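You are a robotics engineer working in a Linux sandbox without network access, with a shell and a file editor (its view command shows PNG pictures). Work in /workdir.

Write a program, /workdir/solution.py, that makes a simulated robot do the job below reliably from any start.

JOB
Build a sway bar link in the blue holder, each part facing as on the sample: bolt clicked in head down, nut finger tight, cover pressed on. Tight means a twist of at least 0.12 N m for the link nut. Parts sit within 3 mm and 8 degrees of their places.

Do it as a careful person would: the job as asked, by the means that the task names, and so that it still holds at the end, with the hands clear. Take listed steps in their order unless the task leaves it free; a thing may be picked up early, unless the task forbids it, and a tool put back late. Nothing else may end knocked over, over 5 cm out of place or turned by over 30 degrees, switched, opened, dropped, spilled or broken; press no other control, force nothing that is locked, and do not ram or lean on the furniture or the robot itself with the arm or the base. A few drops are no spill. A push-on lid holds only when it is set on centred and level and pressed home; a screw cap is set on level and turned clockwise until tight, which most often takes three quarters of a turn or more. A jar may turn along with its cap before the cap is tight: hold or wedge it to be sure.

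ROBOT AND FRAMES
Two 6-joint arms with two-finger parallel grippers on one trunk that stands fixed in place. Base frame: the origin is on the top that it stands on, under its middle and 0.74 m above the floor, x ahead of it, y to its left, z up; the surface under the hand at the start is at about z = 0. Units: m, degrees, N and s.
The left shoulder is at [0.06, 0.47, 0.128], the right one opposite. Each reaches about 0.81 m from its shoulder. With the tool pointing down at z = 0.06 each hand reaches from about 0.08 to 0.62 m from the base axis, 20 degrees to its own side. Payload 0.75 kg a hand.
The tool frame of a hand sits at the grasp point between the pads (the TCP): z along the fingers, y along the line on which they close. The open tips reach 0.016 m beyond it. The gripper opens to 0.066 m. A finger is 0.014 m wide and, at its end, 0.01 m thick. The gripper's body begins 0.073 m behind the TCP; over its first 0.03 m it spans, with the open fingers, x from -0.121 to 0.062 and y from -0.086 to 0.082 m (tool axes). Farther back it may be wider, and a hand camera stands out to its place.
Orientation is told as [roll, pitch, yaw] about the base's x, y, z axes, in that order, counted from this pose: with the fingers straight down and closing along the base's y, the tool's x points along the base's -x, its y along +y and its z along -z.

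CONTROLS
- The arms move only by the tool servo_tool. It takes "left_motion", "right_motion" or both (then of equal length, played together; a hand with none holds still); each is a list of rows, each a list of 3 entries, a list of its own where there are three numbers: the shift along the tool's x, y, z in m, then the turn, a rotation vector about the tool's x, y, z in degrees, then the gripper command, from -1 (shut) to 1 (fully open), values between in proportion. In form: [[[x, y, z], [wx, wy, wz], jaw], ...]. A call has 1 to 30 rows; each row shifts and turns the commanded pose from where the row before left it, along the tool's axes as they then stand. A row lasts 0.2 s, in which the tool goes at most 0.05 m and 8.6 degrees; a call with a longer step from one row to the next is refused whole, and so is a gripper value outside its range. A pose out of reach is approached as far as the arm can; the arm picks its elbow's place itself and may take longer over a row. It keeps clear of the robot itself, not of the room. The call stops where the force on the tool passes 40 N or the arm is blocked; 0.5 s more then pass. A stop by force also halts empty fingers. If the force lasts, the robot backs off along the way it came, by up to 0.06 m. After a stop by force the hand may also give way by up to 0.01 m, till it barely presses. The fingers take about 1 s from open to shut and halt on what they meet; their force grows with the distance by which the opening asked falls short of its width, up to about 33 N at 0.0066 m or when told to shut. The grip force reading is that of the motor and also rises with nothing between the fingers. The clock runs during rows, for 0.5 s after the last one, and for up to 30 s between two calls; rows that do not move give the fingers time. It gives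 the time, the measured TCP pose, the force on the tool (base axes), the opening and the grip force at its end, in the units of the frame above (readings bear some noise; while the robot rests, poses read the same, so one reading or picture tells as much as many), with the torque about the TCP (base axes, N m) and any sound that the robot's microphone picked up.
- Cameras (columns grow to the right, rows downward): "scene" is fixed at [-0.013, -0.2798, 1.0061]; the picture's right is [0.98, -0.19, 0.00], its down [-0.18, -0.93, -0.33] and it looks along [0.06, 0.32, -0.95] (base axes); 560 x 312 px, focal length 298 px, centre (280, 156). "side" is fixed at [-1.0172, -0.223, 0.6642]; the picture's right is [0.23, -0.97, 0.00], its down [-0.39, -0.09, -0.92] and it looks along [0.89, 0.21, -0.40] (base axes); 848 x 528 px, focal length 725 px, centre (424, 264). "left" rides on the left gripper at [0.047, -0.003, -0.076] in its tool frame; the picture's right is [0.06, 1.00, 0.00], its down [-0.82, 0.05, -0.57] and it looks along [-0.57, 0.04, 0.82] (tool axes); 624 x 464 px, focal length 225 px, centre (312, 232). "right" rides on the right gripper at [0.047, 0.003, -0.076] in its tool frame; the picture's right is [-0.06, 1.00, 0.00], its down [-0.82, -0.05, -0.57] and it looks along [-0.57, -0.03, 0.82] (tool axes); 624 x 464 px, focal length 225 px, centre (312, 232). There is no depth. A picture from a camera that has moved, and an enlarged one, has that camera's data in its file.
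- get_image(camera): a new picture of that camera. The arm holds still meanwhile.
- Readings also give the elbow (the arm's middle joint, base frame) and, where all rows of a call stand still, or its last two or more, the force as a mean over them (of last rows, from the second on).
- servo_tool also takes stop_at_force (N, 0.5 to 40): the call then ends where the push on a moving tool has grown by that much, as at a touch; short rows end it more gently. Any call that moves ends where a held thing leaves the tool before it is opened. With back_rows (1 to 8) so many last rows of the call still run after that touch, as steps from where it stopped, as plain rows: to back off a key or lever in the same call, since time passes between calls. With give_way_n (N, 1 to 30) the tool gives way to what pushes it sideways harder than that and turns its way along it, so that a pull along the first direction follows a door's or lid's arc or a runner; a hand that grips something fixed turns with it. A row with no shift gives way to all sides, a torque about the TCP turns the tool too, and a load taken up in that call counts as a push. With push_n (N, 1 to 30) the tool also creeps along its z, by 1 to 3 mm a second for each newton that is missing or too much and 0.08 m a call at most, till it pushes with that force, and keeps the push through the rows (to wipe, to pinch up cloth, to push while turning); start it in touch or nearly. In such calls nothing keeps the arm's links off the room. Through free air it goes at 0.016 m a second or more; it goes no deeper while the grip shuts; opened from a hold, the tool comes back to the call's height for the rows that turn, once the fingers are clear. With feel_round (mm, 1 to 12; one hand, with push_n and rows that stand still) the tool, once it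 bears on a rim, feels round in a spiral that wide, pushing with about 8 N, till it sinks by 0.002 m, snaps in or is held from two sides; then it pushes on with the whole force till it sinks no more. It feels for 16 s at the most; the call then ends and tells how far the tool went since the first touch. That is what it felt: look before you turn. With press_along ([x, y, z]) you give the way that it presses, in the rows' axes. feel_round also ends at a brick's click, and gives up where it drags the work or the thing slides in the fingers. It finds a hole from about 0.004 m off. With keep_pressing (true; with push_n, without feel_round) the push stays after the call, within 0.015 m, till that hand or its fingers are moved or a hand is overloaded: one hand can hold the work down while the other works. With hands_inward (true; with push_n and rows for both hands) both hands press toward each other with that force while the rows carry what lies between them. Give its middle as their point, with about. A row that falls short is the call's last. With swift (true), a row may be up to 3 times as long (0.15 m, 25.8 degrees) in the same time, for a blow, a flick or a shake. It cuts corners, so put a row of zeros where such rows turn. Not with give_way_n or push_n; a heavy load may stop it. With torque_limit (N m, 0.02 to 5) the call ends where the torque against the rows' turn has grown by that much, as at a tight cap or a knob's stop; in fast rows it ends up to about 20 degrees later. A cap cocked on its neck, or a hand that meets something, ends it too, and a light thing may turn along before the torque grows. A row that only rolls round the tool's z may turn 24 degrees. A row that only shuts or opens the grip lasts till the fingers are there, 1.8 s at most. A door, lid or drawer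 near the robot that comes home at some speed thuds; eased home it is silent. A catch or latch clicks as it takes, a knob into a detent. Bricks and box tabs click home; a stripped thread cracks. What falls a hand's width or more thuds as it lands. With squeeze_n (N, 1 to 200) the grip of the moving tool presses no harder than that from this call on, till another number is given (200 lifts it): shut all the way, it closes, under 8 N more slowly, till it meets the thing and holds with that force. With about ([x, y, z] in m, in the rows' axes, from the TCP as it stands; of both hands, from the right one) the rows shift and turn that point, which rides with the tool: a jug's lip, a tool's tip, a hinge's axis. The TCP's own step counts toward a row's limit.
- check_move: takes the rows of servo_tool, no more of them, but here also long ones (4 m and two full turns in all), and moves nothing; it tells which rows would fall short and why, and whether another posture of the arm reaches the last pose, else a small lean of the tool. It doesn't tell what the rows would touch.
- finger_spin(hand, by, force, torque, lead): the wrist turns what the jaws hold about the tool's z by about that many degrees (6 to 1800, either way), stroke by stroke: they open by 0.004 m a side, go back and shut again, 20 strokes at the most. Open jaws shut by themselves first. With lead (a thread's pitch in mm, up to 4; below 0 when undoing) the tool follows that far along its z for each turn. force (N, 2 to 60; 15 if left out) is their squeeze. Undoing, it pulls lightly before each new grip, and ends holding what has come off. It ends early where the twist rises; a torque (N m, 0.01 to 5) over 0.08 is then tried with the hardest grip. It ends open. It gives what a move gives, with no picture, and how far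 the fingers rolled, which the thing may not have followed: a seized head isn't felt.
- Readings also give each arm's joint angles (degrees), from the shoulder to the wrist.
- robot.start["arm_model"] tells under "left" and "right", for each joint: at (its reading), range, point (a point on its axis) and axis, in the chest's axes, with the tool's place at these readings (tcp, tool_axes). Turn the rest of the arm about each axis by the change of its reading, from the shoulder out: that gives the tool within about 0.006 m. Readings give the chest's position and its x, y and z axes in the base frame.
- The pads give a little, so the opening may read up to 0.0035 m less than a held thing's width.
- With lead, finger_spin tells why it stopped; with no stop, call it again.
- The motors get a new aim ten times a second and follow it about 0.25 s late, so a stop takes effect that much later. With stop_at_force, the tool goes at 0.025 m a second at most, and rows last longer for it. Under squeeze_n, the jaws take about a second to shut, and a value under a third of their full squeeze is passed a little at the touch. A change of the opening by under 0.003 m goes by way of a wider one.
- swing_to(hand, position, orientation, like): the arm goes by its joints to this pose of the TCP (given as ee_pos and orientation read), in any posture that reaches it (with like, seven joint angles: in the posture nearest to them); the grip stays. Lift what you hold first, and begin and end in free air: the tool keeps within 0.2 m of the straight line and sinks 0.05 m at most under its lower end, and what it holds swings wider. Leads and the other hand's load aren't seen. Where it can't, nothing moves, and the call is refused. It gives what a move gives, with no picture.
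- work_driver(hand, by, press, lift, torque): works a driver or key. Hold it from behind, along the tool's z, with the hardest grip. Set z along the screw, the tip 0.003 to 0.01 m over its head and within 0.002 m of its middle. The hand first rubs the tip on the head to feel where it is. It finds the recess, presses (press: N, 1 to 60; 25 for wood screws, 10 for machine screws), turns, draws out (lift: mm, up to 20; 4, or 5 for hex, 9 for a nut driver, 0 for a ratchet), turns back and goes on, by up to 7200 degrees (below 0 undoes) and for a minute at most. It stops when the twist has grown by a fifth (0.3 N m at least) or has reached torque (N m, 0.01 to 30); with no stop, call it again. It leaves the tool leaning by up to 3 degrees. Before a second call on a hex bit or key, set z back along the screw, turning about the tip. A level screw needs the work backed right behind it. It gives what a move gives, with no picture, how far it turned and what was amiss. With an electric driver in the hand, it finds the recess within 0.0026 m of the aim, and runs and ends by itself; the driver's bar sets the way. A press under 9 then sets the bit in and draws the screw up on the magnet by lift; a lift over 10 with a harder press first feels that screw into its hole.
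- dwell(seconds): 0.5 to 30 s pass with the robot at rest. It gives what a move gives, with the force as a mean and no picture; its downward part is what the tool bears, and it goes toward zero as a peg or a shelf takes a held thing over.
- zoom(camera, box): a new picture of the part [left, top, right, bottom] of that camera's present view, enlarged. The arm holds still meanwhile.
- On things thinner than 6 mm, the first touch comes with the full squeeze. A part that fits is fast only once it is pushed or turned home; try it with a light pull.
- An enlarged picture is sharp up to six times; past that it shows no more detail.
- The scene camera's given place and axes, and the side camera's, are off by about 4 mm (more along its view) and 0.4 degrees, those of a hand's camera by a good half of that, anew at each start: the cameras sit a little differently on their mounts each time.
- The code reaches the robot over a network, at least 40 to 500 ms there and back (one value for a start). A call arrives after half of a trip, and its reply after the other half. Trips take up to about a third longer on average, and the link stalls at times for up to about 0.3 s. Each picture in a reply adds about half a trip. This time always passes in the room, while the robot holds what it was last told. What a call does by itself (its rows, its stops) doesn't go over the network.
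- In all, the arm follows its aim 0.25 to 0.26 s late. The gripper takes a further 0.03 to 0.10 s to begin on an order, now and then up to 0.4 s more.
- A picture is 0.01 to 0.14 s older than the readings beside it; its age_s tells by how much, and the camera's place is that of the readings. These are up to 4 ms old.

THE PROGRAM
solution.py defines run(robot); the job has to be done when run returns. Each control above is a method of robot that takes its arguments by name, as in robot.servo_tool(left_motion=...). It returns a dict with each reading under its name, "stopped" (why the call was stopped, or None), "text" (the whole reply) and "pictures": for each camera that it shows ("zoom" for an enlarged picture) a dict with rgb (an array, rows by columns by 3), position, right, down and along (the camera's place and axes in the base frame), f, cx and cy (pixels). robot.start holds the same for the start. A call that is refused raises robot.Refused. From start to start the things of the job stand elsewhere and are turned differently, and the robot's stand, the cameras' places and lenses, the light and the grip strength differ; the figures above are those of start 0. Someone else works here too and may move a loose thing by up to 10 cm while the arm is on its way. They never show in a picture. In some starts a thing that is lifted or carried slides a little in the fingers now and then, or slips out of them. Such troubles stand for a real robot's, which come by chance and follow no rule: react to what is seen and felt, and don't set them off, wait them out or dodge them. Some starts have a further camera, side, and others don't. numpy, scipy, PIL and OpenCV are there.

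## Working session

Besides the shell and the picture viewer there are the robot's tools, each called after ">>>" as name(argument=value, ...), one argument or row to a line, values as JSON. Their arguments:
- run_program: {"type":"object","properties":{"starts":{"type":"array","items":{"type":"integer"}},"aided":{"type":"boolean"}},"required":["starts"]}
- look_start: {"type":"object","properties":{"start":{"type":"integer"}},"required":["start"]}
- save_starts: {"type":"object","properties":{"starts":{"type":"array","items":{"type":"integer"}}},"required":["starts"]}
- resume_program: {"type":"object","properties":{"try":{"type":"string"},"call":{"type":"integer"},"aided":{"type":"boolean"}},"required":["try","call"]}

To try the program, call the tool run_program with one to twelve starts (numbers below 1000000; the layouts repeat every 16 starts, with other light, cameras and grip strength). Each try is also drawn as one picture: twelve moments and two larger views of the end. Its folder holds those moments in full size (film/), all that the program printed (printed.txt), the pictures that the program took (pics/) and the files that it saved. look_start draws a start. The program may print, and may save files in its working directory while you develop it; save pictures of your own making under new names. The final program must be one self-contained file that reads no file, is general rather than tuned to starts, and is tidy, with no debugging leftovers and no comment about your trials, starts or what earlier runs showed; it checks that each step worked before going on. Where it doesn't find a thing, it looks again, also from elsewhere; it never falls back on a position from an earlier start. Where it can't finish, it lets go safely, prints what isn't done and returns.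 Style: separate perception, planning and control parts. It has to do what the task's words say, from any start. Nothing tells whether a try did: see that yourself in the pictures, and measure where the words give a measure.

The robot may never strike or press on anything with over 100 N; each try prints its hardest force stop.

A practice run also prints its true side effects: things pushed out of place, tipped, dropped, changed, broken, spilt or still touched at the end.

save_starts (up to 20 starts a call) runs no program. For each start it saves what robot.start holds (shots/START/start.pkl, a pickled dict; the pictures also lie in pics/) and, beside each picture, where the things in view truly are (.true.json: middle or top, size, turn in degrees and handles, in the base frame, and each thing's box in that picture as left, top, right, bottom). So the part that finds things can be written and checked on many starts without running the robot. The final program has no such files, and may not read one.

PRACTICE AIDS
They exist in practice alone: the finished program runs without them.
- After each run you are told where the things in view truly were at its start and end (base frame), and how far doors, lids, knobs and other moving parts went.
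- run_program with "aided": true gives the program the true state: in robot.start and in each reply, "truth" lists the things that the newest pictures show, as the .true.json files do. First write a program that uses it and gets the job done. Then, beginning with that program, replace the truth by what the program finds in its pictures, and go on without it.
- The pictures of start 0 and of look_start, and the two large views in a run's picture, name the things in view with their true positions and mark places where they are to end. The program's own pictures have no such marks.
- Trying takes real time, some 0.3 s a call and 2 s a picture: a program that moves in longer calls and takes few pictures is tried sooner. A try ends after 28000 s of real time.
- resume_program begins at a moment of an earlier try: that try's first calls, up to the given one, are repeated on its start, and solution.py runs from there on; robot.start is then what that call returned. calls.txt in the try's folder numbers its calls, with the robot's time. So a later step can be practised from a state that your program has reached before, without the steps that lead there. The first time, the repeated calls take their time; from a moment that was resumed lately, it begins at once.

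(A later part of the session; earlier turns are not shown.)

```bash
cd /workdir; ls runs; d=$(ls -d runs/*|tail -1); cat $d/printed.txt; ls $d $d/pics
```

```text
002_start0
003_start0
/workdir/runs/003_start0 ['.link', 'solution.py', 'printed.txt', 'pics']
go [0.29 0.1  0.27] [0, 0, 0] err [ 1.  -4.2 -6.7] [0.7, 0.3, 0.0] [9.7, -16.4, 9.2] [58.3, 18.3, 0.0, 58.5, -0.1, 104.0, 58.2] None [] t 1.6 2.28
clock: 1.6
left_ee_pos: [0.291, 0.0958, 0.2633]
left_orientation: [0.7, 0.3, 0.0]
left_force: [9.7, -16.4, 9.2]
left_wrist_torque: [0.29, 0.06, 0.03]
left_width: 0.0661
left_gripper_force: 0.0
left_joint angles: [58.3, 18.3, 0.0, 58.5, -0.1, 104.0, 58.2]
left_elbow: [0.1395, 0.3413, 0.3963]
right_ee_pos: [0.3058, -0.2865, 0.342]
right_orientation: [-0.3, 0.2, 0.1]
right_force: [-1.3, -0.1, -0.6]
right_wrist_torque: [0.07, -0.07, 0.04]
right_width: 0.0658
right_gripper_force: 0.0
right_joint angles: [36.8, -5.8, 0.0, 74.5, -0.1, 111.8, 36.7]
right_elbow: [0.0817, -0.4535, 0.4355]
left joints allow a turn about the tool's z of: [230.0, -110.0]
chest position: [-0.0002, -0.0001, 0.1279]
chest axes: [[1.0, 0.0, 0.0], [0.0, 1.0, 0.0], [0.0, 0.0, 1.0]]
go [0.2  0.05 0.27] [0, 0, -60] err [0.2 3.2 2.7] [0.1, -0.2, -59.2] [-4.3, 13.9, -9.0] [71.5, 18.0, 0.0, 57.1, -0.1, 104.8, 12.2] None [] t 4.1 3.61
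go [0.12 0.   0.22] [0, 0, -90] err [0.2 3.2 6.7] [0.5, -0.7, -89.4] [-0.1, 4.4, 1.7] [82.9, 22.9, 0.0, 58.4, -0.5, 98.0, -6.6] None [] t 5.8 2.01
clock: 5.8
left_ee_pos: [0.1202, 0.0032, 0.2267]
left_orientation: [0.5, -0.7, -89.4]
left_force: [-0.1, 4.4, 1.7]
left_wrist_torque: [0.29, 0.1, 0.03]
left_width: 0.0661
left_gripper_force: 0.1
left_joint angles: [82.9, 22.9, 0.0, 58.4, -0.5, 98.0, -6.6]
left_elbow: [0.0809, 0.3003, 0.3814]
right_ee_pos: [0.3057, -0.2865, 0.3419]
right_orientation: [-0.4, 0.2, 0.1]
right_force: [0.2, 0.1, -0.9]
right_wrist_torque: [0.09, -0.08, 0.01]
right_width: 0.0658
right_gripper_force: 0.1
right_joint angles: [36.9, -5.8, 0.0, 74.5, -0.1, 111.8, 36.7]
right_elbow: [0.0817, -0.4535, 0.4355]
left joints allow a turn about the tool's z of: [160.0, -180.0]
chest position: [-0.0002, -0.0001, 0.1279]
chest axes: [[1.0, 0.0, 0.0], [0.0, 1.0, 0.0], [0.0, 0.0, 1.0]]
taken ['stopped', 'text', 'taken', 'pictures']
clock: 8.6
left_ee_pos: [0.1194, 0.0021, 0.2245]
left_orientation: [0.5, -0.4, -89.7]
left_force: [-1.2, 15.4, -7.4]
left_mean force: [-1.75, 16.45, -7.64]
left_wrist_torque: [-0.24, -0.13, 0.07]
left_width: 0.0661
left_gripper_force: 0.0
left_joint angles: [82.9, 23.3, 0.0, 58.2, -0.4, 98.1, -6.8]
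left_elbow: [0.0806, 0.2985, 0.3791]
right_ee_pos: [0.3057, -0.2865, 0.3419]
right_orientation: [-0.4, 0.3, 0.1]
right_force: [1.2, -0.5, 0.2]
right_mean force: [0.08, -0.36, -0.5]
right_wrist_torque: [0.06, -0.05, 0.01]
right_width: 0.0658
right_gripper_force: 0.1
right_joint angles: [36.9, -5.8, 0.0, 74.5, -0.1, 111.8, 36.7]
right_elbow: [0.0817, -0.4535, 0.4355]
chest position: [-0.0002, -0.0001, 0.1279]
chest axes: [[1.0, 0.0, 0.0], [0.0, 1.0, 0.0], [0.0, 0.0, 1.0]]
go [0.121 0.    0.22 ] None err [-1.6  1.9  4.3] [0.5, -0.4, -89.9] [-2.8, 17.9, -8.6] [82.9, 23.4, 0.0, 58.1, -0.4, 98.1, -7.1] None [] t 9.7 1.06
go [0.122 0.    0.22 ] None err [-2.   1.5  4.2] [0.5, -0.4, -90.0] [-2.5, 17.8, -9.0] [82.9, 23.5, 0.0, 58.0, -0.4, 98.1, -7.2] None [] t 10.8 1.41
go [0.123 0.    0.22 ] None err [-1.8  1.2  4.2] [0.5, -0.4, -90.0] [-1.4, 11.4, -4.1] [82.7, 23.5, 0.0, 57.9, -0.4, 98.1, -7.3] None [] t 11.8 1.42
go [0.124 0.    0.22 ] None err [-1.8  1.6  4.3] [0.5, -0.4, -90.0] [-1.9, 10.6, -3.7] [82.6, 23.5, 0.0, 57.9, -0.4, 98.1, -7.4] None [] t 12.8 1.66
go [0.125 0.    0.22 ] None err [-1.7  1.5  4.2] [0.5, -0.4, -89.9] [-2.0, 11.5, -4.0] [82.5, 23.6, 0.0, 57.9, -0.4, 98.1, -7.6] None [] t 13.8 1.58
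go [0.126 0.    0.22 ] None err [-1.4  2.1  4.5] [0.5, -0.3, -89.9] [-3.8, 18.5, -8.9] [82.3, 23.6, 0.0, 57.8, -0.4, 98.3, -7.7] None [] t 14.9 1.54
go [0.125 0.    0.22 ] None err [-0.3  1.9  4.6] [0.5, -0.4, -89.9] [-2.1, 11.7, -4.5] [82.3, 23.6, 0.0, 57.8, -0.4, 98.3, -7.7] None [] t 15.9 1.44
go [0.124 0.    0.22 ] None err [0.7 1.8 4.6] [0.5, -0.4, -89.9] [-0.5, 8.5, -2.7] [82.3, 23.6, 0.0, 57.7, -0.4, 98.3, -7.7] None [] t 17.1 1.23
go [0.123 0.    0.22 ] None err [1.3 1.7 4.6] [0.5, -0.4, -89.9] [0.5, 4.7, -0.8] [82.4, 23.6, 0.0, 57.7, -0.4, 98.3, -7.7] None [] t 18.1 1.35
go [0.122 0.    0.22 ] None err [1.9 1.8 4.3] [0.4, -0.4, -90.0] [-0.2, 4.6, 0.9] [82.4, 23.6, 0.0, 57.7, -0.4, 98.3, -7.7] None [] t 19.1 1.03
go [0.121 0.    0.22 ] None err [1.4 1.5 4.1] [0.4, -0.3, -90.0] [0.5, -0.1, 1.6] [82.6, 23.6, 0.0, 57.7, -0.4, 98.3, -7.5] None [] t 20.1 1.02
go [0.12 0.   0.22] None err [1.  1.2 4.1] [0.4, -0.3, -90.0] [0.5, -0.6, 3.0] [82.8, 23.7, 0.0, 57.7, -0.4, 98.3, -7.3] None [] t 21.1 1.38
go [0.119 0.    0.22 ] None err [1.8 1.2 3.9] [0.4, -0.3, -90.0] [1.2, -1.5, 1.8] [82.8, 23.7, 0.0, 57.8, -0.4, 98.3, -7.3] None [] t 22.2 1.19
go [0.118 0.    0.22 ] None err [0.9 1.  3.7] [0.4, -0.3, -90.0] [-0.5, 5.1, -0.9] [83.0, 23.7, 0.0, 57.8, -0.4, 98.3, -7.1] None [] t 23.2 1.1
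go [0.118 0.001 0.22 ] None err [0.6 0.1 2.9] [0.4, -0.2, -90.0] [1.4, -9.6, 6.5] [83.0, 23.7, 0.0, 57.9, -0.4, 98.2, -7.1] None [] t 24.3 1.31
go [0.118 0.002 0.22 ] None err [ 0.6 -0.5  2.6] [0.4, -0.1, -90.0] [1.7, -10.1, 6.0] [83.0, 23.7, 0.0, 58.0, -0.4, 98.2, -7.1] None [] t 25.3 1.42
go [0.118 0.003 0.22 ] None err [ 0.5 -0.7 -0.7] [0.3, 0.3, -90.0] [1.7, -13.8, 6.2] [83.0, 23.7, 0.0, 58.6, -0.4, 98.0, -7.1] None [] t 26.3 1.32
go [0.118 0.004 0.22 ] None err [ 0.4 -1.2 -2.7] [0.3, 0.5, -90.0] [2.0, -15.3, 7.3] [83.0, 23.7, 0.0, 59.1, -0.4, 97.8, -7.1] None [] t 27.4 1.37
go [0.118 0.005 0.22 ] None err [ 0.2 -1.4 -4.2] [0.3, 0.7, -90.0] [2.8, -16.1, 5.8] [83.0, 23.6, 0.0, 59.4, -0.4, 97.7, -7.1] None [] t 28.4 1.41
go [0.118 0.006 0.22 ] None err [ 0.1 -1.4 -6.4] [0.2, 1.0, -90.0] [1.5, -19.1, 6.5] [83.0, 23.6, 0.0, 59.8, -0.4, 97.6, -7.1] None [] t 29.5 1.71
go [0.118 0.005 0.22 ] None err [ 0.1 -0.3 -6.3] [0.2, 1.0, -90.0] [1.9, -9.9, 1.2] [83.0, 23.6, 0.0, 59.9, -0.4, 97.6, -7.1] None [] t 30.6 0.95
go [0.118 0.004 0.22 ] None err [ 0.   0.7 -6.1] [0.2, 1.0, -90.0] [-0.7, 6.1, -7.8] [83.0, 23.6, 0.0, 59.9, -0.4, 97.6, -7.1] None [] t 31.6 1.41
go [0.118 0.003 0.22 ] None err [ 0.2  0.8 -4.5] [0.3, 0.7, -90.0] [-0.5, 9.3, -8.1] [83.0, 23.6, 0.0, 59.6, -0.4, 97.6, -7.1] None [] t 32.7 1.72
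go [0.118 0.002 0.22 ] None err [ 0.3  1.3 -3. ] [0.3, 0.5, -90.0] [-0.7, 10.4, -7.9] [83.0, 23.6, 0.0, 59.3, -0.4, 97.7, -7.1] None [] t 33.7 1.04
go [0.118 0.001 0.22 ] None err [ 0.3  1.6 -1.4] [0.3, 0.3, -90.0] [-1.7, 12.2, -7.8] [83.0, 23.5, 0.0, 59.0, -0.4, 97.7, -7.1] None [] t 34.7 1.4
go [0.118 0.    0.22 ] None err [0.4 2.  0.4] [0.4, 0.1, -90.0] [-1.9, 14.0, -7.7] [83.1, 23.6, 0.0, 58.6, -0.4, 97.9, -7.1] None [] t 35.9 1.07
go [ 0.118 -0.001  0.22 ] None err [0.3 2.3 3.3] [0.4, -0.3, -90.1] [-1.5, 17.4, -8.6] [83.1, 23.6, 0.0, 58.0, -0.4, 98.1, -7.1] None [] t 36.9 0.79
go [ 0.118 -0.002  0.22 ] None err [0.6 2.7 4.4] [0.4, -0.4, -90.0] [-1.5, 17.8, -8.8] [83.1, 23.6, 0.0, 57.7, -0.4, 98.2, -7.0] None [] t 37.9 0.83
go [ 0.118 -0.002  0.221] None err [0.3 1.8 4.3] [0.4, -0.4, -90.0] [-1.8, 18.2, -9.3] [83.1, 23.9, 0.0, 57.1, -0.4, 98.5, -7.0] None [] t 39.0 0.85
go [ 0.118 -0.002  0.222] None err [0.2 1.9 4.1] [0.4, -0.4, -90.0] [-1.7, 19.1, -8.9] [83.1, 23.9, 0.0, 57.0, -0.4, 98.7, -7.0] None [] t 40.0 1.73
go [ 0.118 -0.002  0.223] None err [0.1 2.  3.2] [0.4, -0.3, -90.0] [-1.9, 17.4, -7.7] [83.1, 23.9, 0.0, 56.9, -0.4, 98.8, -7.0] None [] t 41.1 1.2
go [ 0.118 -0.002  0.224] None err [0.  2.4 3.6] [0.4, -0.3, -90.0] [-2.6, 17.7, -9.0] [83.1, 23.9, 0.0, 56.6, -0.4, 99.1, -7.0] None [] t 42.1 0.95
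go [ 0.118 -0.002  0.225] None err [0.  2.3 4.4] [0.4, -0.3, -90.0] [-1.8, 18.7, -8.8] [83.1, 24.0, 0.0, 56.2, -0.4, 99.4, -7.0] None [] t 43.1 0.93
go [ 0.118 -0.002  0.226] None err [-0.1  2.4  3.7] [0.4, -0.3, -90.0] [-1.0, 18.7, -8.1] [83.1, 24.0, 0.0, 56.1, -0.4, 99.6, -7.0] None [] t 44.2 0.96
go [ 0.118 -0.002  0.225] None err [0.2 1.5 4.7] [0.4, -0.4, -90.0] [-2.3, 19.1, -9.6] [83.1, 24.2, 0.0, 55.8, -0.4, 99.6, -7.0] None [] t 45.3 1.21
go [ 0.118 -0.002  0.224] None err [0.1 1.4 5.8] [0.4, -0.4, -90.0] [0.8, 4.2, 0.6] [83.1, 24.2, 0.0, 55.8, -0.4, 99.6, -7.0] None [] t 46.3 0.74
go [ 0.118 -0.002  0.223] None err [0.1 0.9 6.6] [0.4, -0.5, -90.0] [1.5, -3.1, 4.7] [83.1, 24.2, 0.0, 55.8, -0.4, 99.5, -7.0] None [] t 47.4 0.7
go [ 0.118 -0.002  0.222] None err [0.  1.  4.4] [0.4, -0.3, -90.0] [1.8, -6.7, 6.8] [83.1, 24.2, 0.0, 56.4, -0.4, 99.0, -7.0] None [] t 48.5 0.75
go [ 0.118 -0.002  0.221] None err [0.  1.  5.1] [0.4, -0.3, -90.0] [0.7, -5.6, 5.6] [83.1, 24.2, 0.0, 56.5, -0.4, 99.0, -7.0] None [] t 49.5 0.89
go [ 0.118 -0.002  0.22 ] None err [0.  0.7 5.1] [0.4, -0.4, -90.0] [1.8, -5.9, 7.0] [83.1, 24.2, 0.0, 56.7, -0.4, 98.8, -7.0] None [] t 50.5 1.6
go [ 0.118 -0.002  0.219] None err [0.  0.5 4.7] [0.4, -0.4, -90.1] [1.9, -7.0, 6.3] [83.1, 24.2, 0.0, 56.9, -0.4, 98.5, -7.0] None [] t 51.5 1.2
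go [ 0.118 -0.002  0.218] None err [-0.2  0.1  4.5] [0.4, -0.4, -90.1] [0.4, -7.8, 7.0] [83.1, 24.2, 0.0, 57.1, -0.4, 98.3, -7.0] None [] t 52.6 0.84
go [0.12 0.   0.12] [0, 0, -90] err [-1.1 -0.5  6.9] [0.4, -0.6, -90.0] [-0.4, -3.6, 4.5] [83.0, 24.0, 0.0, 75.8, -0.4, 79.6, -7.0] None [] t 54.2 1.02
clock: 54.2
left_ee_pos: [0.1189, -0.0005, 0.1269]
left_orientation: [0.4, -0.6, -90.0]
left_force: [-0.4, -3.6, 4.5]
left_wrist_torque: [0.25, 0.01, 0.07]
left_width: 0.0661
left_gripper_force: 0.0
left_joint angles: [83.0, 24.0, 0.0, 75.8, -0.4, 79.6, -7.0]
left_elbow: [0.0801, 0.2932, 0.3786]
right_ee_pos: [0.3057, -0.2867, 0.3425]
right_orientation: [-0.4, 0.3, 0.0]
right_force: [0.0, -0.6, -0.8]
right_wrist_torque: [0.05, -0.04, 0.0]
right_width: 0.0658
right_gripper_force: 0.0
right_joint angles: [36.9, -5.8, 0.0, 74.3, -0.2, 112.0, 36.7]
right_elbow: [0.0826, -0.4536, 0.4343]
left joints allow a turn about the tool's z of: [160.0, -180.0]
chest position: [-0.0002, -0.0001, 0.1279]
chest axes: [[1.0, 0.0, 0.0], [0.0, 1.0, 0.0], [0.0, 0.0, 1.0]]
runs/003_start0:
calls.txt
film
film.png
pics
printed.txt
solution.py

runs/003_start0/pics:
000_left.json
000_left.png
000_right.json
000_right.png
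000_scene.json
000_scene.png
000_side.json
000_side.png
005_left.json
005_left.png
006_zoom.json
006_zoom.png
059_left.json
059_left.png
060_zoom.json
060_zoom.png
062_zoom.json
062_zoom.png
```

```bash
cd /workdir; python3 -c "
import cv2,numpy as np
d='runs/003_start0/pics/'
a=[cv2.imread(d+n+'.png') for n in ['005_left','059_left','060_zoom','062_zoom']]
a[2]=cv2.resize(a[2],(624,388));a[3]=cv2.resize(a[3],(624,388))
cv2.imwrite('tmp/a.png',np.vstack([np.hstack(a[:2]),np.hstack(a[2:])]))
"; head -8 runs/003_start0/calls.txt
```

```text
1 1.6 s servo_tool
2 4.1 s servo_tool
3 5.8 s servo_tool
4 6.1 s get_image
5 6.6 s zoom
6 8.6 s dwell
7 9.7 s servo_tool
8 10.8 s servo_tool
```

View /workdir/tmp/a.png

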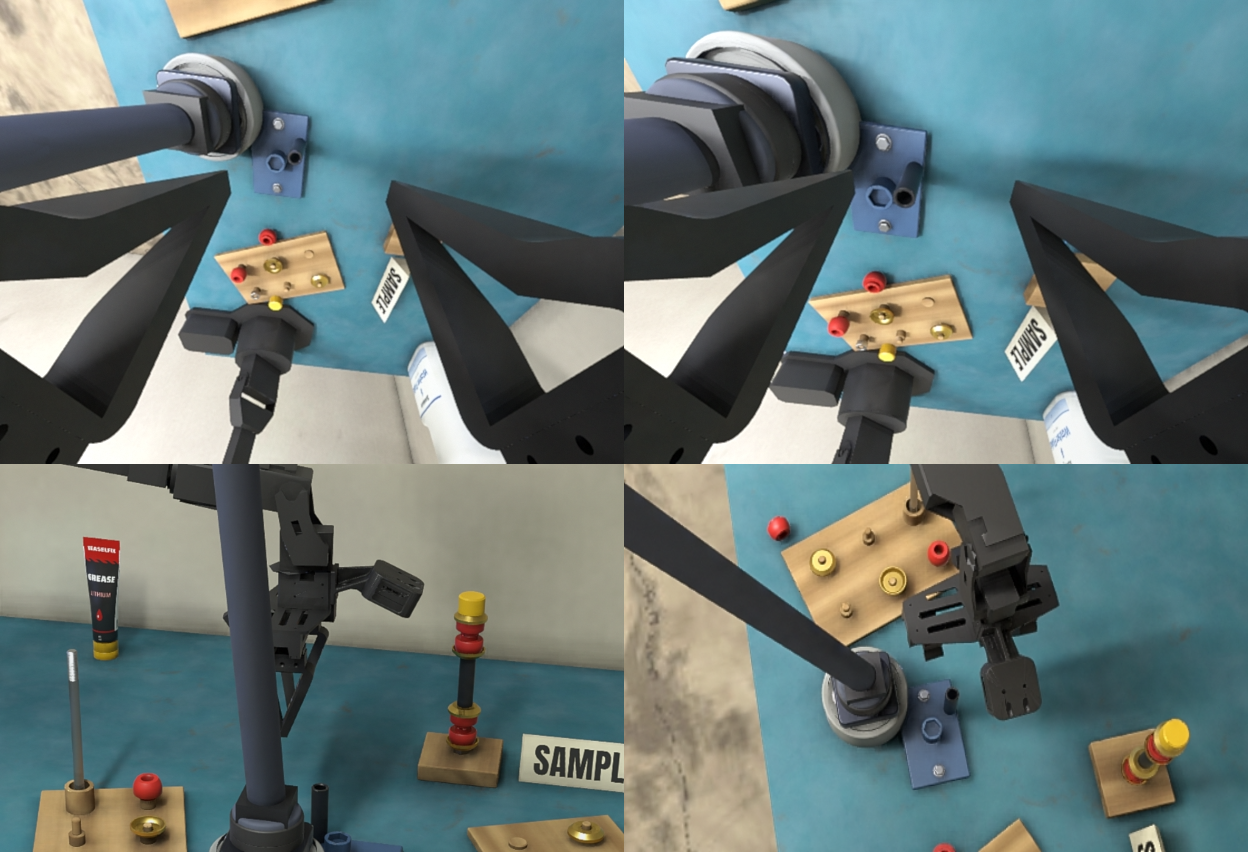

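```bash
mkdir -p /workdir/dev && cd /workdir/dev && cat > kin.py <<'E'
import numpy as np
from scipy.spatial.transform import Rotation as Rot
R0=np.diag([-1.,1,-1])
def Rof(o): return Rot.from_euler('xyz',o,degrees=True).as_matrix()@R0
def ofR(R): return Rot.from_matrix(R@R0).as_euler('xyz',degrees=True)
def Rz(a): c,s=np.cos(a),np.sin(a); return np.array([[c,-s,0],[s,c,0],[0,0,1]])
def Ry(a): c,s=np.cos(a),np.sin(a); return np.array([[c,0,s],[0,1,0],[-s,0,c]])
def Rx(a): c,s=np.cos(a),np.sin(a); return np.array([[1,0,0],[0,c,-s],[0,s,c]])
SH={'left':np.array([0.06,0.47,0.128]),'right':np.array([0.06,-0.47,0.128])}
SG={'left':np.array([-1,1,1,-1,1,-1.]),'right':np.ones(6)}
L1=np.hypot(0.3,0.05955);A1=np.arctan2(0.05955,0.3);L2=0.3;L3=0.1997
def qread(h,r): return np.radians(np.array(r[h+'_joint angles'])[[0,1,3,4,5,6]])*SG[h]
def fk(h,q):
    Ra=Rz(q[0]);e=SH[h]+Ra@Ry(q[1]+A1)[:,2]*L1
    Rf=Ra@Ry(q[1]+q[2]);w=e+Rf[:,2]*L2
    R=Rf@Rz(q[3])@Ry(q[4])@Rz(q[5])
    return w+R[:,2]*L3,R
def ik(h,p,R,q0=None):
    w=p-R[:,2]*L3-SH[h]
    az=np.arctan2(w[1],w[0]);r=np.hypot(w[0],w[1]);d=np.hypot(r,w[2])
    c=(d*d-L1*L1-L2*L2)/(2*L1*L2)
    if abs(c)>1: return None
    b=np.arccos(c)
    a=np.arctan2(r,w[2])-np.arctan2(L2*np.sin(b),L1+L2*np.cos(b))
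    q1=a-A1;q2=b+A1
    M=(Rz(az)@Ry(q1+q2)).T@R
    q4=np.arccos(np.clip(M[2,2],-1,1));q3=np.arctan2(M[1,2],M[0,2]);q5=np.arctan2(M[2,1],-M[2,0])
    q=np.array([az,q1,q2,q3,q4,q5])
    if q0 is not None:
        q2_=np.array([az,q1,q2,q3+np.pi,-q4,q5+np.pi]);q2_=(q2_+np.pi)%(2*np.pi)-np.pi
        if np.abs(q2_-q0).sum()<np.abs(q-q0).sum(): q=q2_
    return q
E
cat > xlib.py <<'E'
import time,pickle,os
class Log:
    def __init__(s,robot): s.r=robot;s.L=[];s.start=robot.start;s.Refused=robot.Refused;s.n=0;s.tag=None
    def __getattr__(s,n):
        def f(**k):
            t=time.time()
            r=getattr(s.r,n)(**k);s.n+=1
            e={kk:v for kk,v in r.items() if kk!='pictures'}
            e['cams']={c:{kk:v for kk,v in p.items() if kk!='rgb'} for c,p in r.get('pictures',{}).items()}
            for c,p in r.get('pictures',{}).items():
                import cv2
                cv2.imwrite('im_%04d.png'%s.n,p['rgb'][:,:,::-1])
            s.L.append(dict(n=s.n,fn=n,args=k,r=e,wall=time.time()-t,t0=t,tag=s.tag))
            return r
        return f
    def save(s): pickle.dump(s.L,open('log.pkl','wb'))
class A:
    def __init__(s,robot,h):
        s.r=robot;s.h=h;s.last=robot.start
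        s.p=np.array(s.last[h+'_ee_pos']);s.R=Rof(s.last[h+'_orientation']);s.j=1
    def meas(s): return np.array(s.last[s.h+'_ee_pos']),Rof(s.last[s.h+'_orientation'])
    def go(s,p,o=None,hold=0,step=0.04,j=None,**k):
        if j is not None: s.j=j
        p=np.array(p,float);R=s.R if o is None else (Rof(o) if np.size(o)==3 else o)
        w=Rot.from_matrix(s.R.T@R).as_rotvec()
        n=int(max(1,np.ceil(np.linalg.norm(p-s.p)/step),np.ceil(np.degrees(np.linalg.norm(w))/8)))
        rows=[];Rc=s.R
        for i in range(n):
            rows.append([(Rc.T@(p-s.p)/n).tolist(),np.degrees(w/n).tolist(),s.j]);Rc=Rc@Rot.from_rotvec(w/n).as_matrix()
        rows+=[[[0,0,0],[0,0,0],s.j]]*hold
        r=s.r.servo_tool(**{s.h+'_motion':rows},**k)
        s.p=p;s.R=R;s.last=r
        s.r.L[-1]['cmd']=(s.h,p,R)
        if r['stopped']: print('stopped',r['stopped'])
        return r
    def goq(s,q,**k): return s.go(*fk(s.h,q),**k)
    def swing(s,p,o):
        r=s.r.swing_to(hand=s.h,position=list(map(float,p)),orientation=list(map(float,o)));s.p=np.array(p,float);s.R=Rof(o);s.last=r
        s.r.L[-1]['cmd']=(s.h,s.p,s.R)
        return r
def run(robot):
    L=Log(robot)
    try: main(L)
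    finally: L.save()
E
cat > x1.py <<'E'
def main(robot):
    h='left';a=A(robot,h)
    a.go([a.p[0],a.p[1],0.33]);a.go([0.2,0.1,0.33],[0,0,-30])
    robot.tag='swing'
    a.swing([0.15,0.0,0.26],[0,0,0]);robot.dwell(seconds=1);robot.dwell(seconds=2);robot.dwell(seconds=4)
    q=ik(h,a.p,a.R)
    for j in range(6):
        robot.tag=('j',j)
        st=[0.15,0.2,0.3,0.4,0.4,0.4][j]
        for d in [4,1,1,1,-1,-1,-1,-1,-1,-1,-1,-4,4]:
            q[j]+=np.radians(d*st);a.goq(q)
    robot.tag='cal'
    rng=np.random.default_rng(1)
    for x,y,z,yaw,pi in [(0.15,0,0.26,0,0),(0.15,0,0.26,-40,0),(0.15,0,0.26,-80,0),(0.17,0.05,0.26,-120,0),(0.2,0.1,0.26,-150,0),(0.2,0.1,0.26,-90,20),(0.2,0.2,0.26,-90,-20),(0.1,0.25,0.26,-90,0),(0.0,0.22,0.26,-70,0),(0.1,0.2,0.26,-30,0),(0.2,0.15,0.26,-50,0),(0.16,0.02,0.26,-20,0),(0.16,0.02,0.12,-20,0),(0.16,0.02,0.12,-80,0),(0.16,0.02,0.26,-80,0)]:
        a.go([x,y,z],[0,pi,yaw],hold=2);robot.get_image(camera=h)
E
cat > mk.sh <<'E'
#!/bin/bash
cd /workdir/dev; cat kin.py xlib.py $@ > ../solution.py
E
chmod +x mk.sh; ./mk.sh x1.py
```

```text
(no output)
```

>>> run_program(
  starts=[0,7,13],
)

```text
start 0: the program ran to its end; ended at 138 s after 114 calls; force stops 0; side effects: none; picture: runs/004_start0/film.png
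truly, at the start (base frame, m): dished washer middle [0.058, 0.124, 0.023], turned -73.0 degrees; red bushing middle [-0.071, 0.221, 0.014], turned -158.0 degrees; red bushing middle [0.008, -0.259, 0.029], turned -66.0 degrees; dished washer middle [0.153, -0.267, 0.018], turned -66.0 degrees; black spacer middle [0.097, -0.028, 0.036], turned 175.0 degrees; dished washer middle [0.068, -0.233, 0.023], turned -66.0 degrees; red bushing middle [0.056, -0.181, 0.01], turned 121.0 degrees; red bushing middle [0.12, 0.143, 0.029], turned -73.0 degrees; dished washer middle [-0.023, 0.167, 0.018], turned -73.0 degrees; long link bolt middle [0.101, 0.205, 0.091], turned -73.0 degrees; link nut middle [0.034, -0.319, 0.023], turned -66.0 degrees; yellow nut cover middle [0.074, -0.344, 0.018], turned -62.0 degrees; sample link middle [0.29, -0.14, 0.094], turned -90.0 degrees; sample sign middle [0.29, -0.265, 0.023], turned -90.0 degrees; bolt board middle [0.048, 0.158, 0.017], turned -73.0 degrees; washer fluid jug middle [0.49, -0.52, 0.135], turned -82.0 degrees
truly, at the end (base frame, m): dished washer middle [0.058, 0.124, 0.023], turned -73.0 degrees; red bushing middle [-0.071, 0.221, 0.014], turned -158.0 degrees; red bushing middle [0.008, -0.259, 0.029], turned -66.0 degrees; dished washer middle [0.153, -0.267, 0.018], turned -66.0 degrees; black spacer middle [0.097, -0.028, 0.036], turned 175.0 degrees; dished washer middle [0.068, -0.233, 0.023], turned -66.0 degrees; red bushing middle [0.056, -0.181, 0.01], turned 121.0 degrees; red bushing middle [0.12, 0.143, 0.029], turned -73.0 degrees; dished washer middle [-0.023, 0.167, 0.018], turned -73.0 degrees; long link bolt middle [0.101, 0.205, 0.091], turned -73.0 degrees; link nut middle [0.034,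 -0.319, 0.023], turned -66.0 degrees; yellow nut cover middle [0.074, -0.344, 0.018], turned -62.0 degrees; sample link middle [0.29, -0.14, 0.094], turned -90.0 degrees; bolt board middle [0.048, 0.158, 0.017], turned -73.0 degrees; sample sign middle [0.29, -0.265, 0.023], turned -90.0 degrees; washer fluid jug middle [0.49, -0.52, 0.135], turned -82.0 degrees

start 7: the program ran to its end; ended at 122 s after 114 calls; force stops 0; side effects: none; picture: runs/004_start7/film.png
truly, at the start (base frame, m): dished washer middle [0.192, 0.128, 0.023], turned -70.0 degrees; red bushing middle [0.087, 0.22, 0.013], turned -145.0 degrees; red bushing middle [0.046, -0.245, 0.029], turned -108.0 degrees; dished washer middle [0.15, -0.346, 0.018], turned -108.0 degrees; black spacer middle [0.215, -0.086, 0.028], turned 139.0 degrees; dished washer middle [0.108, -0.265, 0.023], turned -108.0 degrees; red bushing middle [0.091, -0.087, 0.018], turned 58.0 degrees; red bushing middle [0.253, 0.15, 0.029], turned -70.0 degrees; dished washer middle [0.108, 0.167, 0.018], turned -70.0 degrees; long link bolt middle [0.231, 0.211, 0.091], turned -70.0 degrees; link nut middle [0.026, -0.307, 0.023], turned -108.0 degrees; yellow nut cover middle [0.115, -0.155, 0.009], turned 145.0 degrees; sample link middle [0.29, -0.14, 0.094], turned -90.0 degrees; sample sign middle [0.29, -0.265, 0.023], turned -90.0 degrees; bolt board middle [0.18, 0.161, 0.017], turned -70.0 degrees; grease tube middle [0.49, 0.31, 0.075], turned -96.0 degrees
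truly, at the end (base frame, m): dished washer middle [0.192, 0.128, 0.023], turned -70.0 degrees; red bushing middle [0.087, 0.22, 0.013], turned -145.0 degrees; red bushing middle [0.046, -0.245, 0.029], turned -108.0 degrees; dished washer middle [0.15, -0.346, 0.018], turned -108.0 degrees; black spacer middle [0.215, -0.086, 0.028], turned 139.0 degrees; dished washer middle [0.108, -0.265, 0.023], turned -108.0 degrees; red bushing middle [0.091, -0.087, 0.018], turned 58.0 degrees; red bushing middle [0.253, 0.15, 0.029], turned -70.0 degrees; dished washer middle [0.108, 0.167, 0.018], turned -70.0 degrees; long link bolt middle [0.231, 0.211, 0.091], turned -70.0 degrees; link nut middle [0.026, -0.307, 0.023], turned -108.0 degrees; yellow nut cover middle [0.115, -0.155, 0.009], turned 145.0 degrees; sample link middle [0.29, -0.14, 0.094], turned -90.0 degrees; sample sign middle [0.29, -0.265, 0.023], turned -90.0 degrees; bolt board middle [0.18, 0.161, 0.017], turned -70.0 degrees; washer fluid jug middle [0.49, -0.52, 0.135], turned -82.0 degrees

start 13: the program ran to its end; ended at 163 s after 114 calls; force stops 0; side effects: none; picture: runs/004_start13/film.png
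truly, at the start (base frame, m): dished washer middle [0.233, 0.13, 0.023], turned -92.0 degrees; red bushing middle [0.256, 0.005, 0.01], turned -126.0 degrees; red bushing middle [0.072, -0.188, 0.029], turned -95.0 degrees; dished washer middle [0.196, -0.263, 0.018], turned -95.0 degrees; black spacer middle [0.14, -0.095, 0.036], turned 139.0 degrees; dished washer middle [0.137, -0.193, 0.023], turned -95.0 degrees; red bushing middle [0.092, -0.344, 0.01], turned -20.0 degrees; red bushing middle [0.298, 0.128, 0.029], turned -92.0 degrees; dished washer middle [0.17, 0.197, 0.018], turned -92.0 degrees; long link bolt middle [0.3, 0.193, 0.091], turned -92.0 degrees; link nut middle [0.067, -0.253, 0.023], turned -95.0 degrees; yellow nut cover middle [0.203, 0.028, 0.009], turned 169.0 degrees; sample link middle [0.34, -0.14, 0.094], turned -90.0 degrees; bolt board middle [0.234, 0.165, 0.017], turned -92.0 degrees; sample sign middle [0.34, -0.265, 0.023], turned -90.0 degrees; grease tube middle [0.54, 0.31, 0.075], turned -96.0 degrees
truly, at the end (base frame, m): dished washer middle [0.233, 0.13, 0.023], turned -92.0 degrees; red bushing middle [0.256, 0.005, 0.01], turned -126.0 degrees; red bushing middle [0.072, -0.188, 0.029], turned -95.0 degrees; dished washer middle [0.196, -0.263, 0.018], turned -95.0 degrees; black spacer middle [0.14, -0.095, 0.036], turned 139.0 degrees; dished washer middle [0.137, -0.193, 0.023], turned -95.0 degrees; red bushing middle [0.092, -0.344, 0.01], turned -20.0 degrees; red bushing middle [0.298, 0.128, 0.029], turned -92.0 degrees; dished washer middle [0.17, 0.197, 0.018], turned -92.0 degrees; long link bolt middle [0.3, 0.193, 0.091], turned -92.0 degrees; link nut middle [0.067, -0.253, 0.023], turned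 -95.0 degrees; yellow nut cover middle [0.203, 0.028, 0.009], turned 169.0 degrees; bolt board middle [0.234, 0.165, 0.017], turned -92.0 degrees; sample link middle [0.34, -0.14, 0.094], turned -90.0 degrees; sample sign middle [0.34, -0.265, 0.023], turned -90.0 degrees; nut board middle [0.134, -0.228, 0.013], turned -95.0 degrees
```

```bash
cd /workdir; ls runs; python3 -c "
import pickle,glob
for f in sorted(glob.glob('runs/*/log.pkl')):
    L=pickle.load(open(f,'rb'));print(f,L[0]['t0']%10000,L[-1]['t0']%10000,[round(e['wall'],1) for e in L[-8:]])
"
```

```text
002_start0
003_start0
004_start0
004_start13
004_start7
runs/004_start0/log.pkl 987.9111206531525 1124.0106925964355 [2.3, 1.7, 1.6, 1.5, 1.8, 1.4, 1.5, 1.5]
runs/004_start13/log.pkl 986.7500247955322 1143.7989654541016 [1.6, 1.4, 1.6, 1.7, 2.0, 1.5, 3.1, 2.0]
runs/004_start7/log.pkl 988.0654146671295 1117.5351407527924 [1.6, 1.5, 1.8, 1.4, 2.0, 1.3, 1.4, 1.5]
```

```bash
cd /workdir/dev; cat > an1.py <<'E'
import pickle,sys
from kin import *
np.set_printoptions(precision=2,suppress=True,linewidth=200)
for s in [0,7,13]:
    L=pickle.load(open(f'../runs/004_start{s}/log.pkl','rb'));h='left'
    rows={}
    for e in L:
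        r=e['r']
        if 'left_ee_pos' not in r: continue
        p=np.array(r['left_ee_pos']);R=Rof(r['left_orientation']);q=ik(h,p,R)
        if 'cmd' in e: qc=ik(h,*e['cmd'][1:])
        if e['tag']=='swing': print(s,e['fn'],r['clock'],np.degrees(qc-q),np.degrees(q-qread(h,r)),r['left_force'])
        elif isinstance(e['tag'],tuple):
            j=e['tag'][1];rows.setdefault(j,[]).append(np.degrees(qc-q)[j])
        elif s==0: print('cal',np.degrees(qc-q),np.degrees(q-qread(h,r)),r['left_force'])
    for j in rows: print(j,np.array(rows[j]))
E
python3 an1.py
```

```text
Traceback (most recent call last):
  File "/workdir/dev/an1.py", line 15, in <module>
    elif s==0: print('cal',np.degrees(qc-q),np.degrees(q-qread(h,r)),r['left_force'])
                                      ~~^~
TypeError: unsupported operand type(s) for -: 'NoneType' and 'float'
```

```bash
cd /workdir/dev; python3 - <<'E'
import pickle
from kin import *
L=pickle.load(open(f'../runs/004_start0/log.pkl','rb'))
for e in L[:4]: print(e['fn'],e['r']['text'][:330],e.get('cmd',[0,0])[1])
E
```

```text
servo_tool clock: 1.1
left_ee_pos: [0.2898, 0.0046, 0.2388]
left_orientation: [0.3, -0.1, -0.1]
left_force: [-3.1, 7.2, -1.3]
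left_wrist_torque: [-0.25, -0.08, -0.07]
left_width: 0.0661
left_gripper_force: 0.0
left_joint angles: [63.8, 46.5, 0.0, 14.2, -0.2, 119.6, 63.6]
left_elbow: [0.1745, 0.2373, 0.2933]
left hand out of reach, approach [0.2903 0.0032 0.33  ]
servo_tool clock: 2.9
left_ee_pos: [0.2016, 0.0977, 0.2301]
left_orientation: [0.6, 0.4, -29.4]
left_force: [5.5, -13.4, 5.8]
left_wrist_torque: [0.2, 0.2, 0.01]
left_width: 0.0661
left_gripper_force: 0.1
left_joint angles: [69.3, 8.0, 0.0, 79.5, -0.2, 93.2, 39.8]
left_elbow: [0.0931, 0.3764, 0.4184]
right_ee_pos: [0.3058, -0.2865, 0.342]
 [0.2  0.1  0.33]
swing_to clock: 4.7
left_ee_pos: [0.1518, 0.0005, 0.2536]
left_orientation: [0.9, 0.2, -0.1]
left_force: [-3.2, 20.6, -10.8]
left_wrist_torque: [-0.24, -0.13, 0.01]
left_width: 0.0661
left_gripper_force: 0.1
left_joint angles: [78.9, 28.5, 0.0, 44.0, 0.1, 108.5, 78.8]
left_elbow: [0.0979, 0.2783, 0.3634]
right_ee_pos: [0.3057, -0.2865, 0 [0.15 0.   0.26]
dwell clock: 6.5
left_ee_pos: [0.1516, 0.0002, 0.2538]
left_orientation: [0.9, 0.2, -0.1]
left_force: [-4.1, 18.6, -10.5]
left_mean force: [-3.2, 20.08, -10.6]
left_wrist_torque: [-0.26, -0.16, -0.04]
left_width: 0.0661
left_gripper_force: 0.1
left_joint angles: [79.0, 28.6, 0.0, 43.8, 0.1, 108.5, 78.8]
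left_elbow: [0.0979, 0.2783, 0. 0
```

```bash
cd /workdir/dev; python3 - <<'E'
import pickle
from kin import *
np.set_printoptions(precision=2,suppress=True,linewidth=200)
for s in [0,7,13]:
    L=pickle.load(open(f'../runs/004_start{s}/log.pkl','rb'));h='left'
    if s==0: print([l for l in L[0]['r']['text'].split('\n') if 'reach' in l],[k for k in L[0]['r'] if 'reach' in k])
    rows={}
    for e in L[2:]:
        r=e['r']
        if 'left_ee_pos' not in r: continue
        p=np.array(r['left_ee_pos']);R=Rof(r['left_orientation']);q=ik(h,p,R)
        if 'cmd' in e: qc=ik(h,*e['cmd'][1:])
        if e['tag']=='swing': print(s,e['fn'],r['clock'],np.degrees(qc-q),np.degrees(q-qread(h,r)),r['left_force'])
        elif isinstance(e['tag'],tuple):
            j=e['tag'][1];rows.setdefault(j,[]).append(np.degrees(qc-q)[j])
        elif s==0: print('cal',np.degrees(qc-q),np.degrees(q-qread(h,r)),r['left_force'])
    for j in rows: print(j,np.array(rows[j]))
E
```

```text
['left hand out of reach, approached as far as the arm can: row 1 (row 1: the arm is stretched; short by 0.021 m and 0.0 degrees)'] ['left hand out of reach, approached as far as the arm can']
0 swing_to 4.7 [-0.23 -0.32 -0.74  0.02  0.15 -0.33] [-0.03 -0.02  0.06  0.08 -0.12 -0.03] [-3.2, 20.6, -10.8]
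0 dwell 6.5 [-0.2  -0.43 -0.53  0.02  0.04 -0.3 ] [ 0.04 -0.01  0.04  0.08 -0.01 -0.06] [-4.1, 18.6, -10.5]
0 dwell 9.3 [-0.18 -0.6  -0.22  0.02 -0.1  -0.27] [ 0.02  0.06 -0.16  0.08  0.12 -0.09] [-2.2, 14.8, -6.0]
0 dwell 14.1 [-0.14 -0.67 -0.13  0.02 -0.13 -0.23] [-0.02  0.13 -0.16  0.08  0.05 -0.13] [-1.5, 10.7, -5.5]
cal [-0.02 -0.81 -0.9  -0.07  0.29 -0.04] [-0.04 -0.03 -0.09  0.07  0.03 -0.12] [2.5, -9.3, 4.8]
cal [-0.04 -0.81 -0.89  0.    0.28  0.25] [-0.02 -0.03 -0.09 -0.    0.04 -0.01] [-0.6, 6.0, -3.6]
cal [-0.03 -0.74 -0.92 -0.02  0.37  0.17] [-0.03 -0.1   0.04  0.02 -0.04 -0.03] [-0.9, 6.2, -4.8]
cal [ 0.15 -1.74 -0.5  -0.05  0.19  0.25] [ 0.03 -0.1   0.03 -0.05 -0.08  0.02] [4.7, -18.9, 6.9]
cal [ 0.03 -1.7  -0.3  -0.25 -0.27 -0.19] [-0.   -0.02  0.04 -0.05 -0.05  0.02] [4.9, -15.5, 7.1]
cal [ 0.01 -0.16 -0.76 -0.08  0.   -0.22] [ 0.01  0.    0.03 -0.03 -0.08 -0.05] [-6.0, 17.7, -8.8]
cal [ 0.03 -1.22  0.12 -0.59 -0.57  0.05] [ 0.04  0.04 -0.1  -0.05  0.03 -0.04] [4.5, -9.6, 5.7]
cal [-0.04 -1.05  0.11 -0.2  -0.15  0.04] [ 0.04 -0.05 -0.02 -0.   -0.04  0.06] [1.8, -7.2, 2.6]
cal [-0.17  0.3  -0.61 -0.04 -0.55 -0.58] [-0.02 -0.03  0.05 -0.06 -0.06 -0.02] [3.5, 8.1, -6.6]
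cal [ 0.05  0.32 -0.97 -0.13 -0.15 -0.56] [-0.02  0.   -0.01  0.03  0.   -0.01] [-1.3, 9.8, -5.5]
cal [ 0.04  0.2  -1.18 -0.02  0.34  0.14] [-0.01 -0.07  0.09 -0.08 -0.09 -0.01] [-5.3, 11.0, -7.1]
cal [-0.12  0.06 -1.18 -0.19  0.29 -0.37] [-0.05 -0.    0.08  0.09 -0.04 -0.1 ] [-3.4, 18.5, -11.3]
cal [-0.01 -0.36 -0.58 -0.18  0.1  -0.17] [-0.06 -0.08  0.02  0.08 -0.11 -0.1 ] [3.1, -6.1, 4.2]
cal [-0.08 -0.4  -0.67 -0.15 -0.12  0.26] [ 0.   -0.04  0.02 -0.05 -0.09 -0.03] [-0.2, 0.7, 2.0]
cal [ 0.1   0.09 -1.61 -0.25  0.43  0.13] [ 0.03  0.06 -0.09  0.05  0.02 -0.  ] [-4.6, 17.1, -9.7]
0 [ 0.16  0.13  0.16  0.16 -0.01 -0.15 -0.12 -0.24 -0.18 -0.22 -0.15 -0.23  0.17]
1 [-0.3  -0.2  -0.18  0.13 -0.14 -0.32 -0.54 -0.67 -0.91 -1.15 -1.38 -2.13 -1.3 ]
2 [-0.05 -0.26 -0.52 -0.2  -0.54 -0.52 -0.8  -0.58 -0.79 -0.8  -0.94 -1.32 -0.55]
3 [ 0.11  0.41  0.26  0.36 -0.04 -0.44 -0.11 -0.14 -0.39 -0.16 -0.45 -0.39  0.09]
4 [ 0.33  0.13  0.53  0.71 -0.12 -0.05  0.32 -0.08 -0.01 -0.11  0.07 -0.31  0.6 ]
5 [ 0.15  0.17  0.27  0.37 -0.03 -0.23 -0.53 -0.15 -0.15 -0.14 -0.24 -0.34  0.06]
7 swing_to 4.5 [-0.11 -0.22 -1.    0.02  0.3  -0.41] [-0.05 -0.02  0.01 -0.02  0.03 -0.05] [-4.7, 24.0, -13.7]
7 dwell 6.2 [-0.06 -0.28 -0.81 -0.06  0.29 -0.38] [-0.   -0.06  0.03  0.06 -0.07 -0.08] [-4.2, 23.0, -12.8]
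7 dwell 8.9 [-0.05 -0.28 -0.72 -0.04  0.29 -0.36] [-0.01 -0.06  0.13  0.04 -0.07 -0.1 ] [-3.5, 18.6, -9.0]
7 dwell 13.6 [-0.02 -0.38 -0.54 -0.04  0.21 -0.43] [-0.04 -0.06  0.05  0.04  0.02 -0.03] [-1.8, 13.0, -6.7]
0 [ 0.22  0.14  0.18  0.12 -0.01 -0.05 -0.07 -0.07 -0.21 -0.26 -0.24 -0.2   0.27]
1 [-0.09 -0.09 -0.38 -0.21 -0.41 -0.73 -0.9  -1.07 -1.3  -1.48 -1.69 -2.51 -1.6 ]
2 [ 0.01 -0.19 -0.07 -0.04 -0.53 -0.82 -1.08 -0.4  -0.81 -0.6  -0.94 -0.88  0.28]
3 [ 0.44  0.29  0.1   0.1   0.01 -0.1  -0.2  -0.27 -0.14 -0.23 -0.31 -0.42  0.32]
4 [ 0.24  0.69  0.7   0.95  0.21  0.02  0.07  0.21 -0.21  0.29 -0.03 -0.03  0.59]
5 [ 0.28  0.25  0.31  0.38 -0.03 -0.13 -0.25 -0.49 -0.31 -0.34 -0.4  -0.43  0.28]
13 swing_to 5.3 [-0.17 -0.37 -0.53  0.02 -0.02 -0.27] [ 0.01  0.13 -0.15 -0.02  0.05 -0.09] [-3.3, 22.1, -10.7]
13 dwell 7.3 [-0.09 -0.53 -0.18 -0.08 -0.2  -0.21] [ 0.03  0.09 -0.21  0.08  0.12 -0.05] [-2.8, 20.1, -9.8]
13 dwell 10.3 [-0.05 -0.48 -0.26 -0.08 -0.16 -0.28] [-0.01  0.04 -0.02  0.08 -0.02  0.02] [-3.4, 16.4, -8.1]
13 dwell 15.3 [-0.02 -0.54 -0.2  -0.08 -0.16 -0.25] [-0.04  0.    0.01  0.08 -0.01 -0.01] [-1.7, 12.2, -4.3]
0 [ 0.21  0.24  0.29  0.22  0.06 -0.04 -0.15 -0.07 -0.15 -0.06 -0.16 -0.14  0.2 ]
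1 [-0.26 -0.44 -0.11  0.03 -0.31 -0.48 -0.65 -0.86 -1.15 -1.33 -1.56 -2.33 -1.34]
2 [-0.9  -1.02 -0.8  -0.63 -0.8  -1.12 -0.43 -0.64 -0.53 -0.89 -1.14 -1.4  -0.27]
3 [ 0.14  0.03  0.45  0.22 -0.19 -0.25 -0.35 -0.01 -0.39  0.05 -0.36 -0.44  0.36]
4 [ 0.26  0.16  0.62  0.21 -0.18  0.14 -0.06  0.08 -0.34 -0.31 -0.04  0.19  0.53]
5 [ 0.21  0.2   0.29  0.29 -0.11 -0.31 -0.3  -0.47 -0.56 -0.15 -0.29 -0.58  0.23]
```

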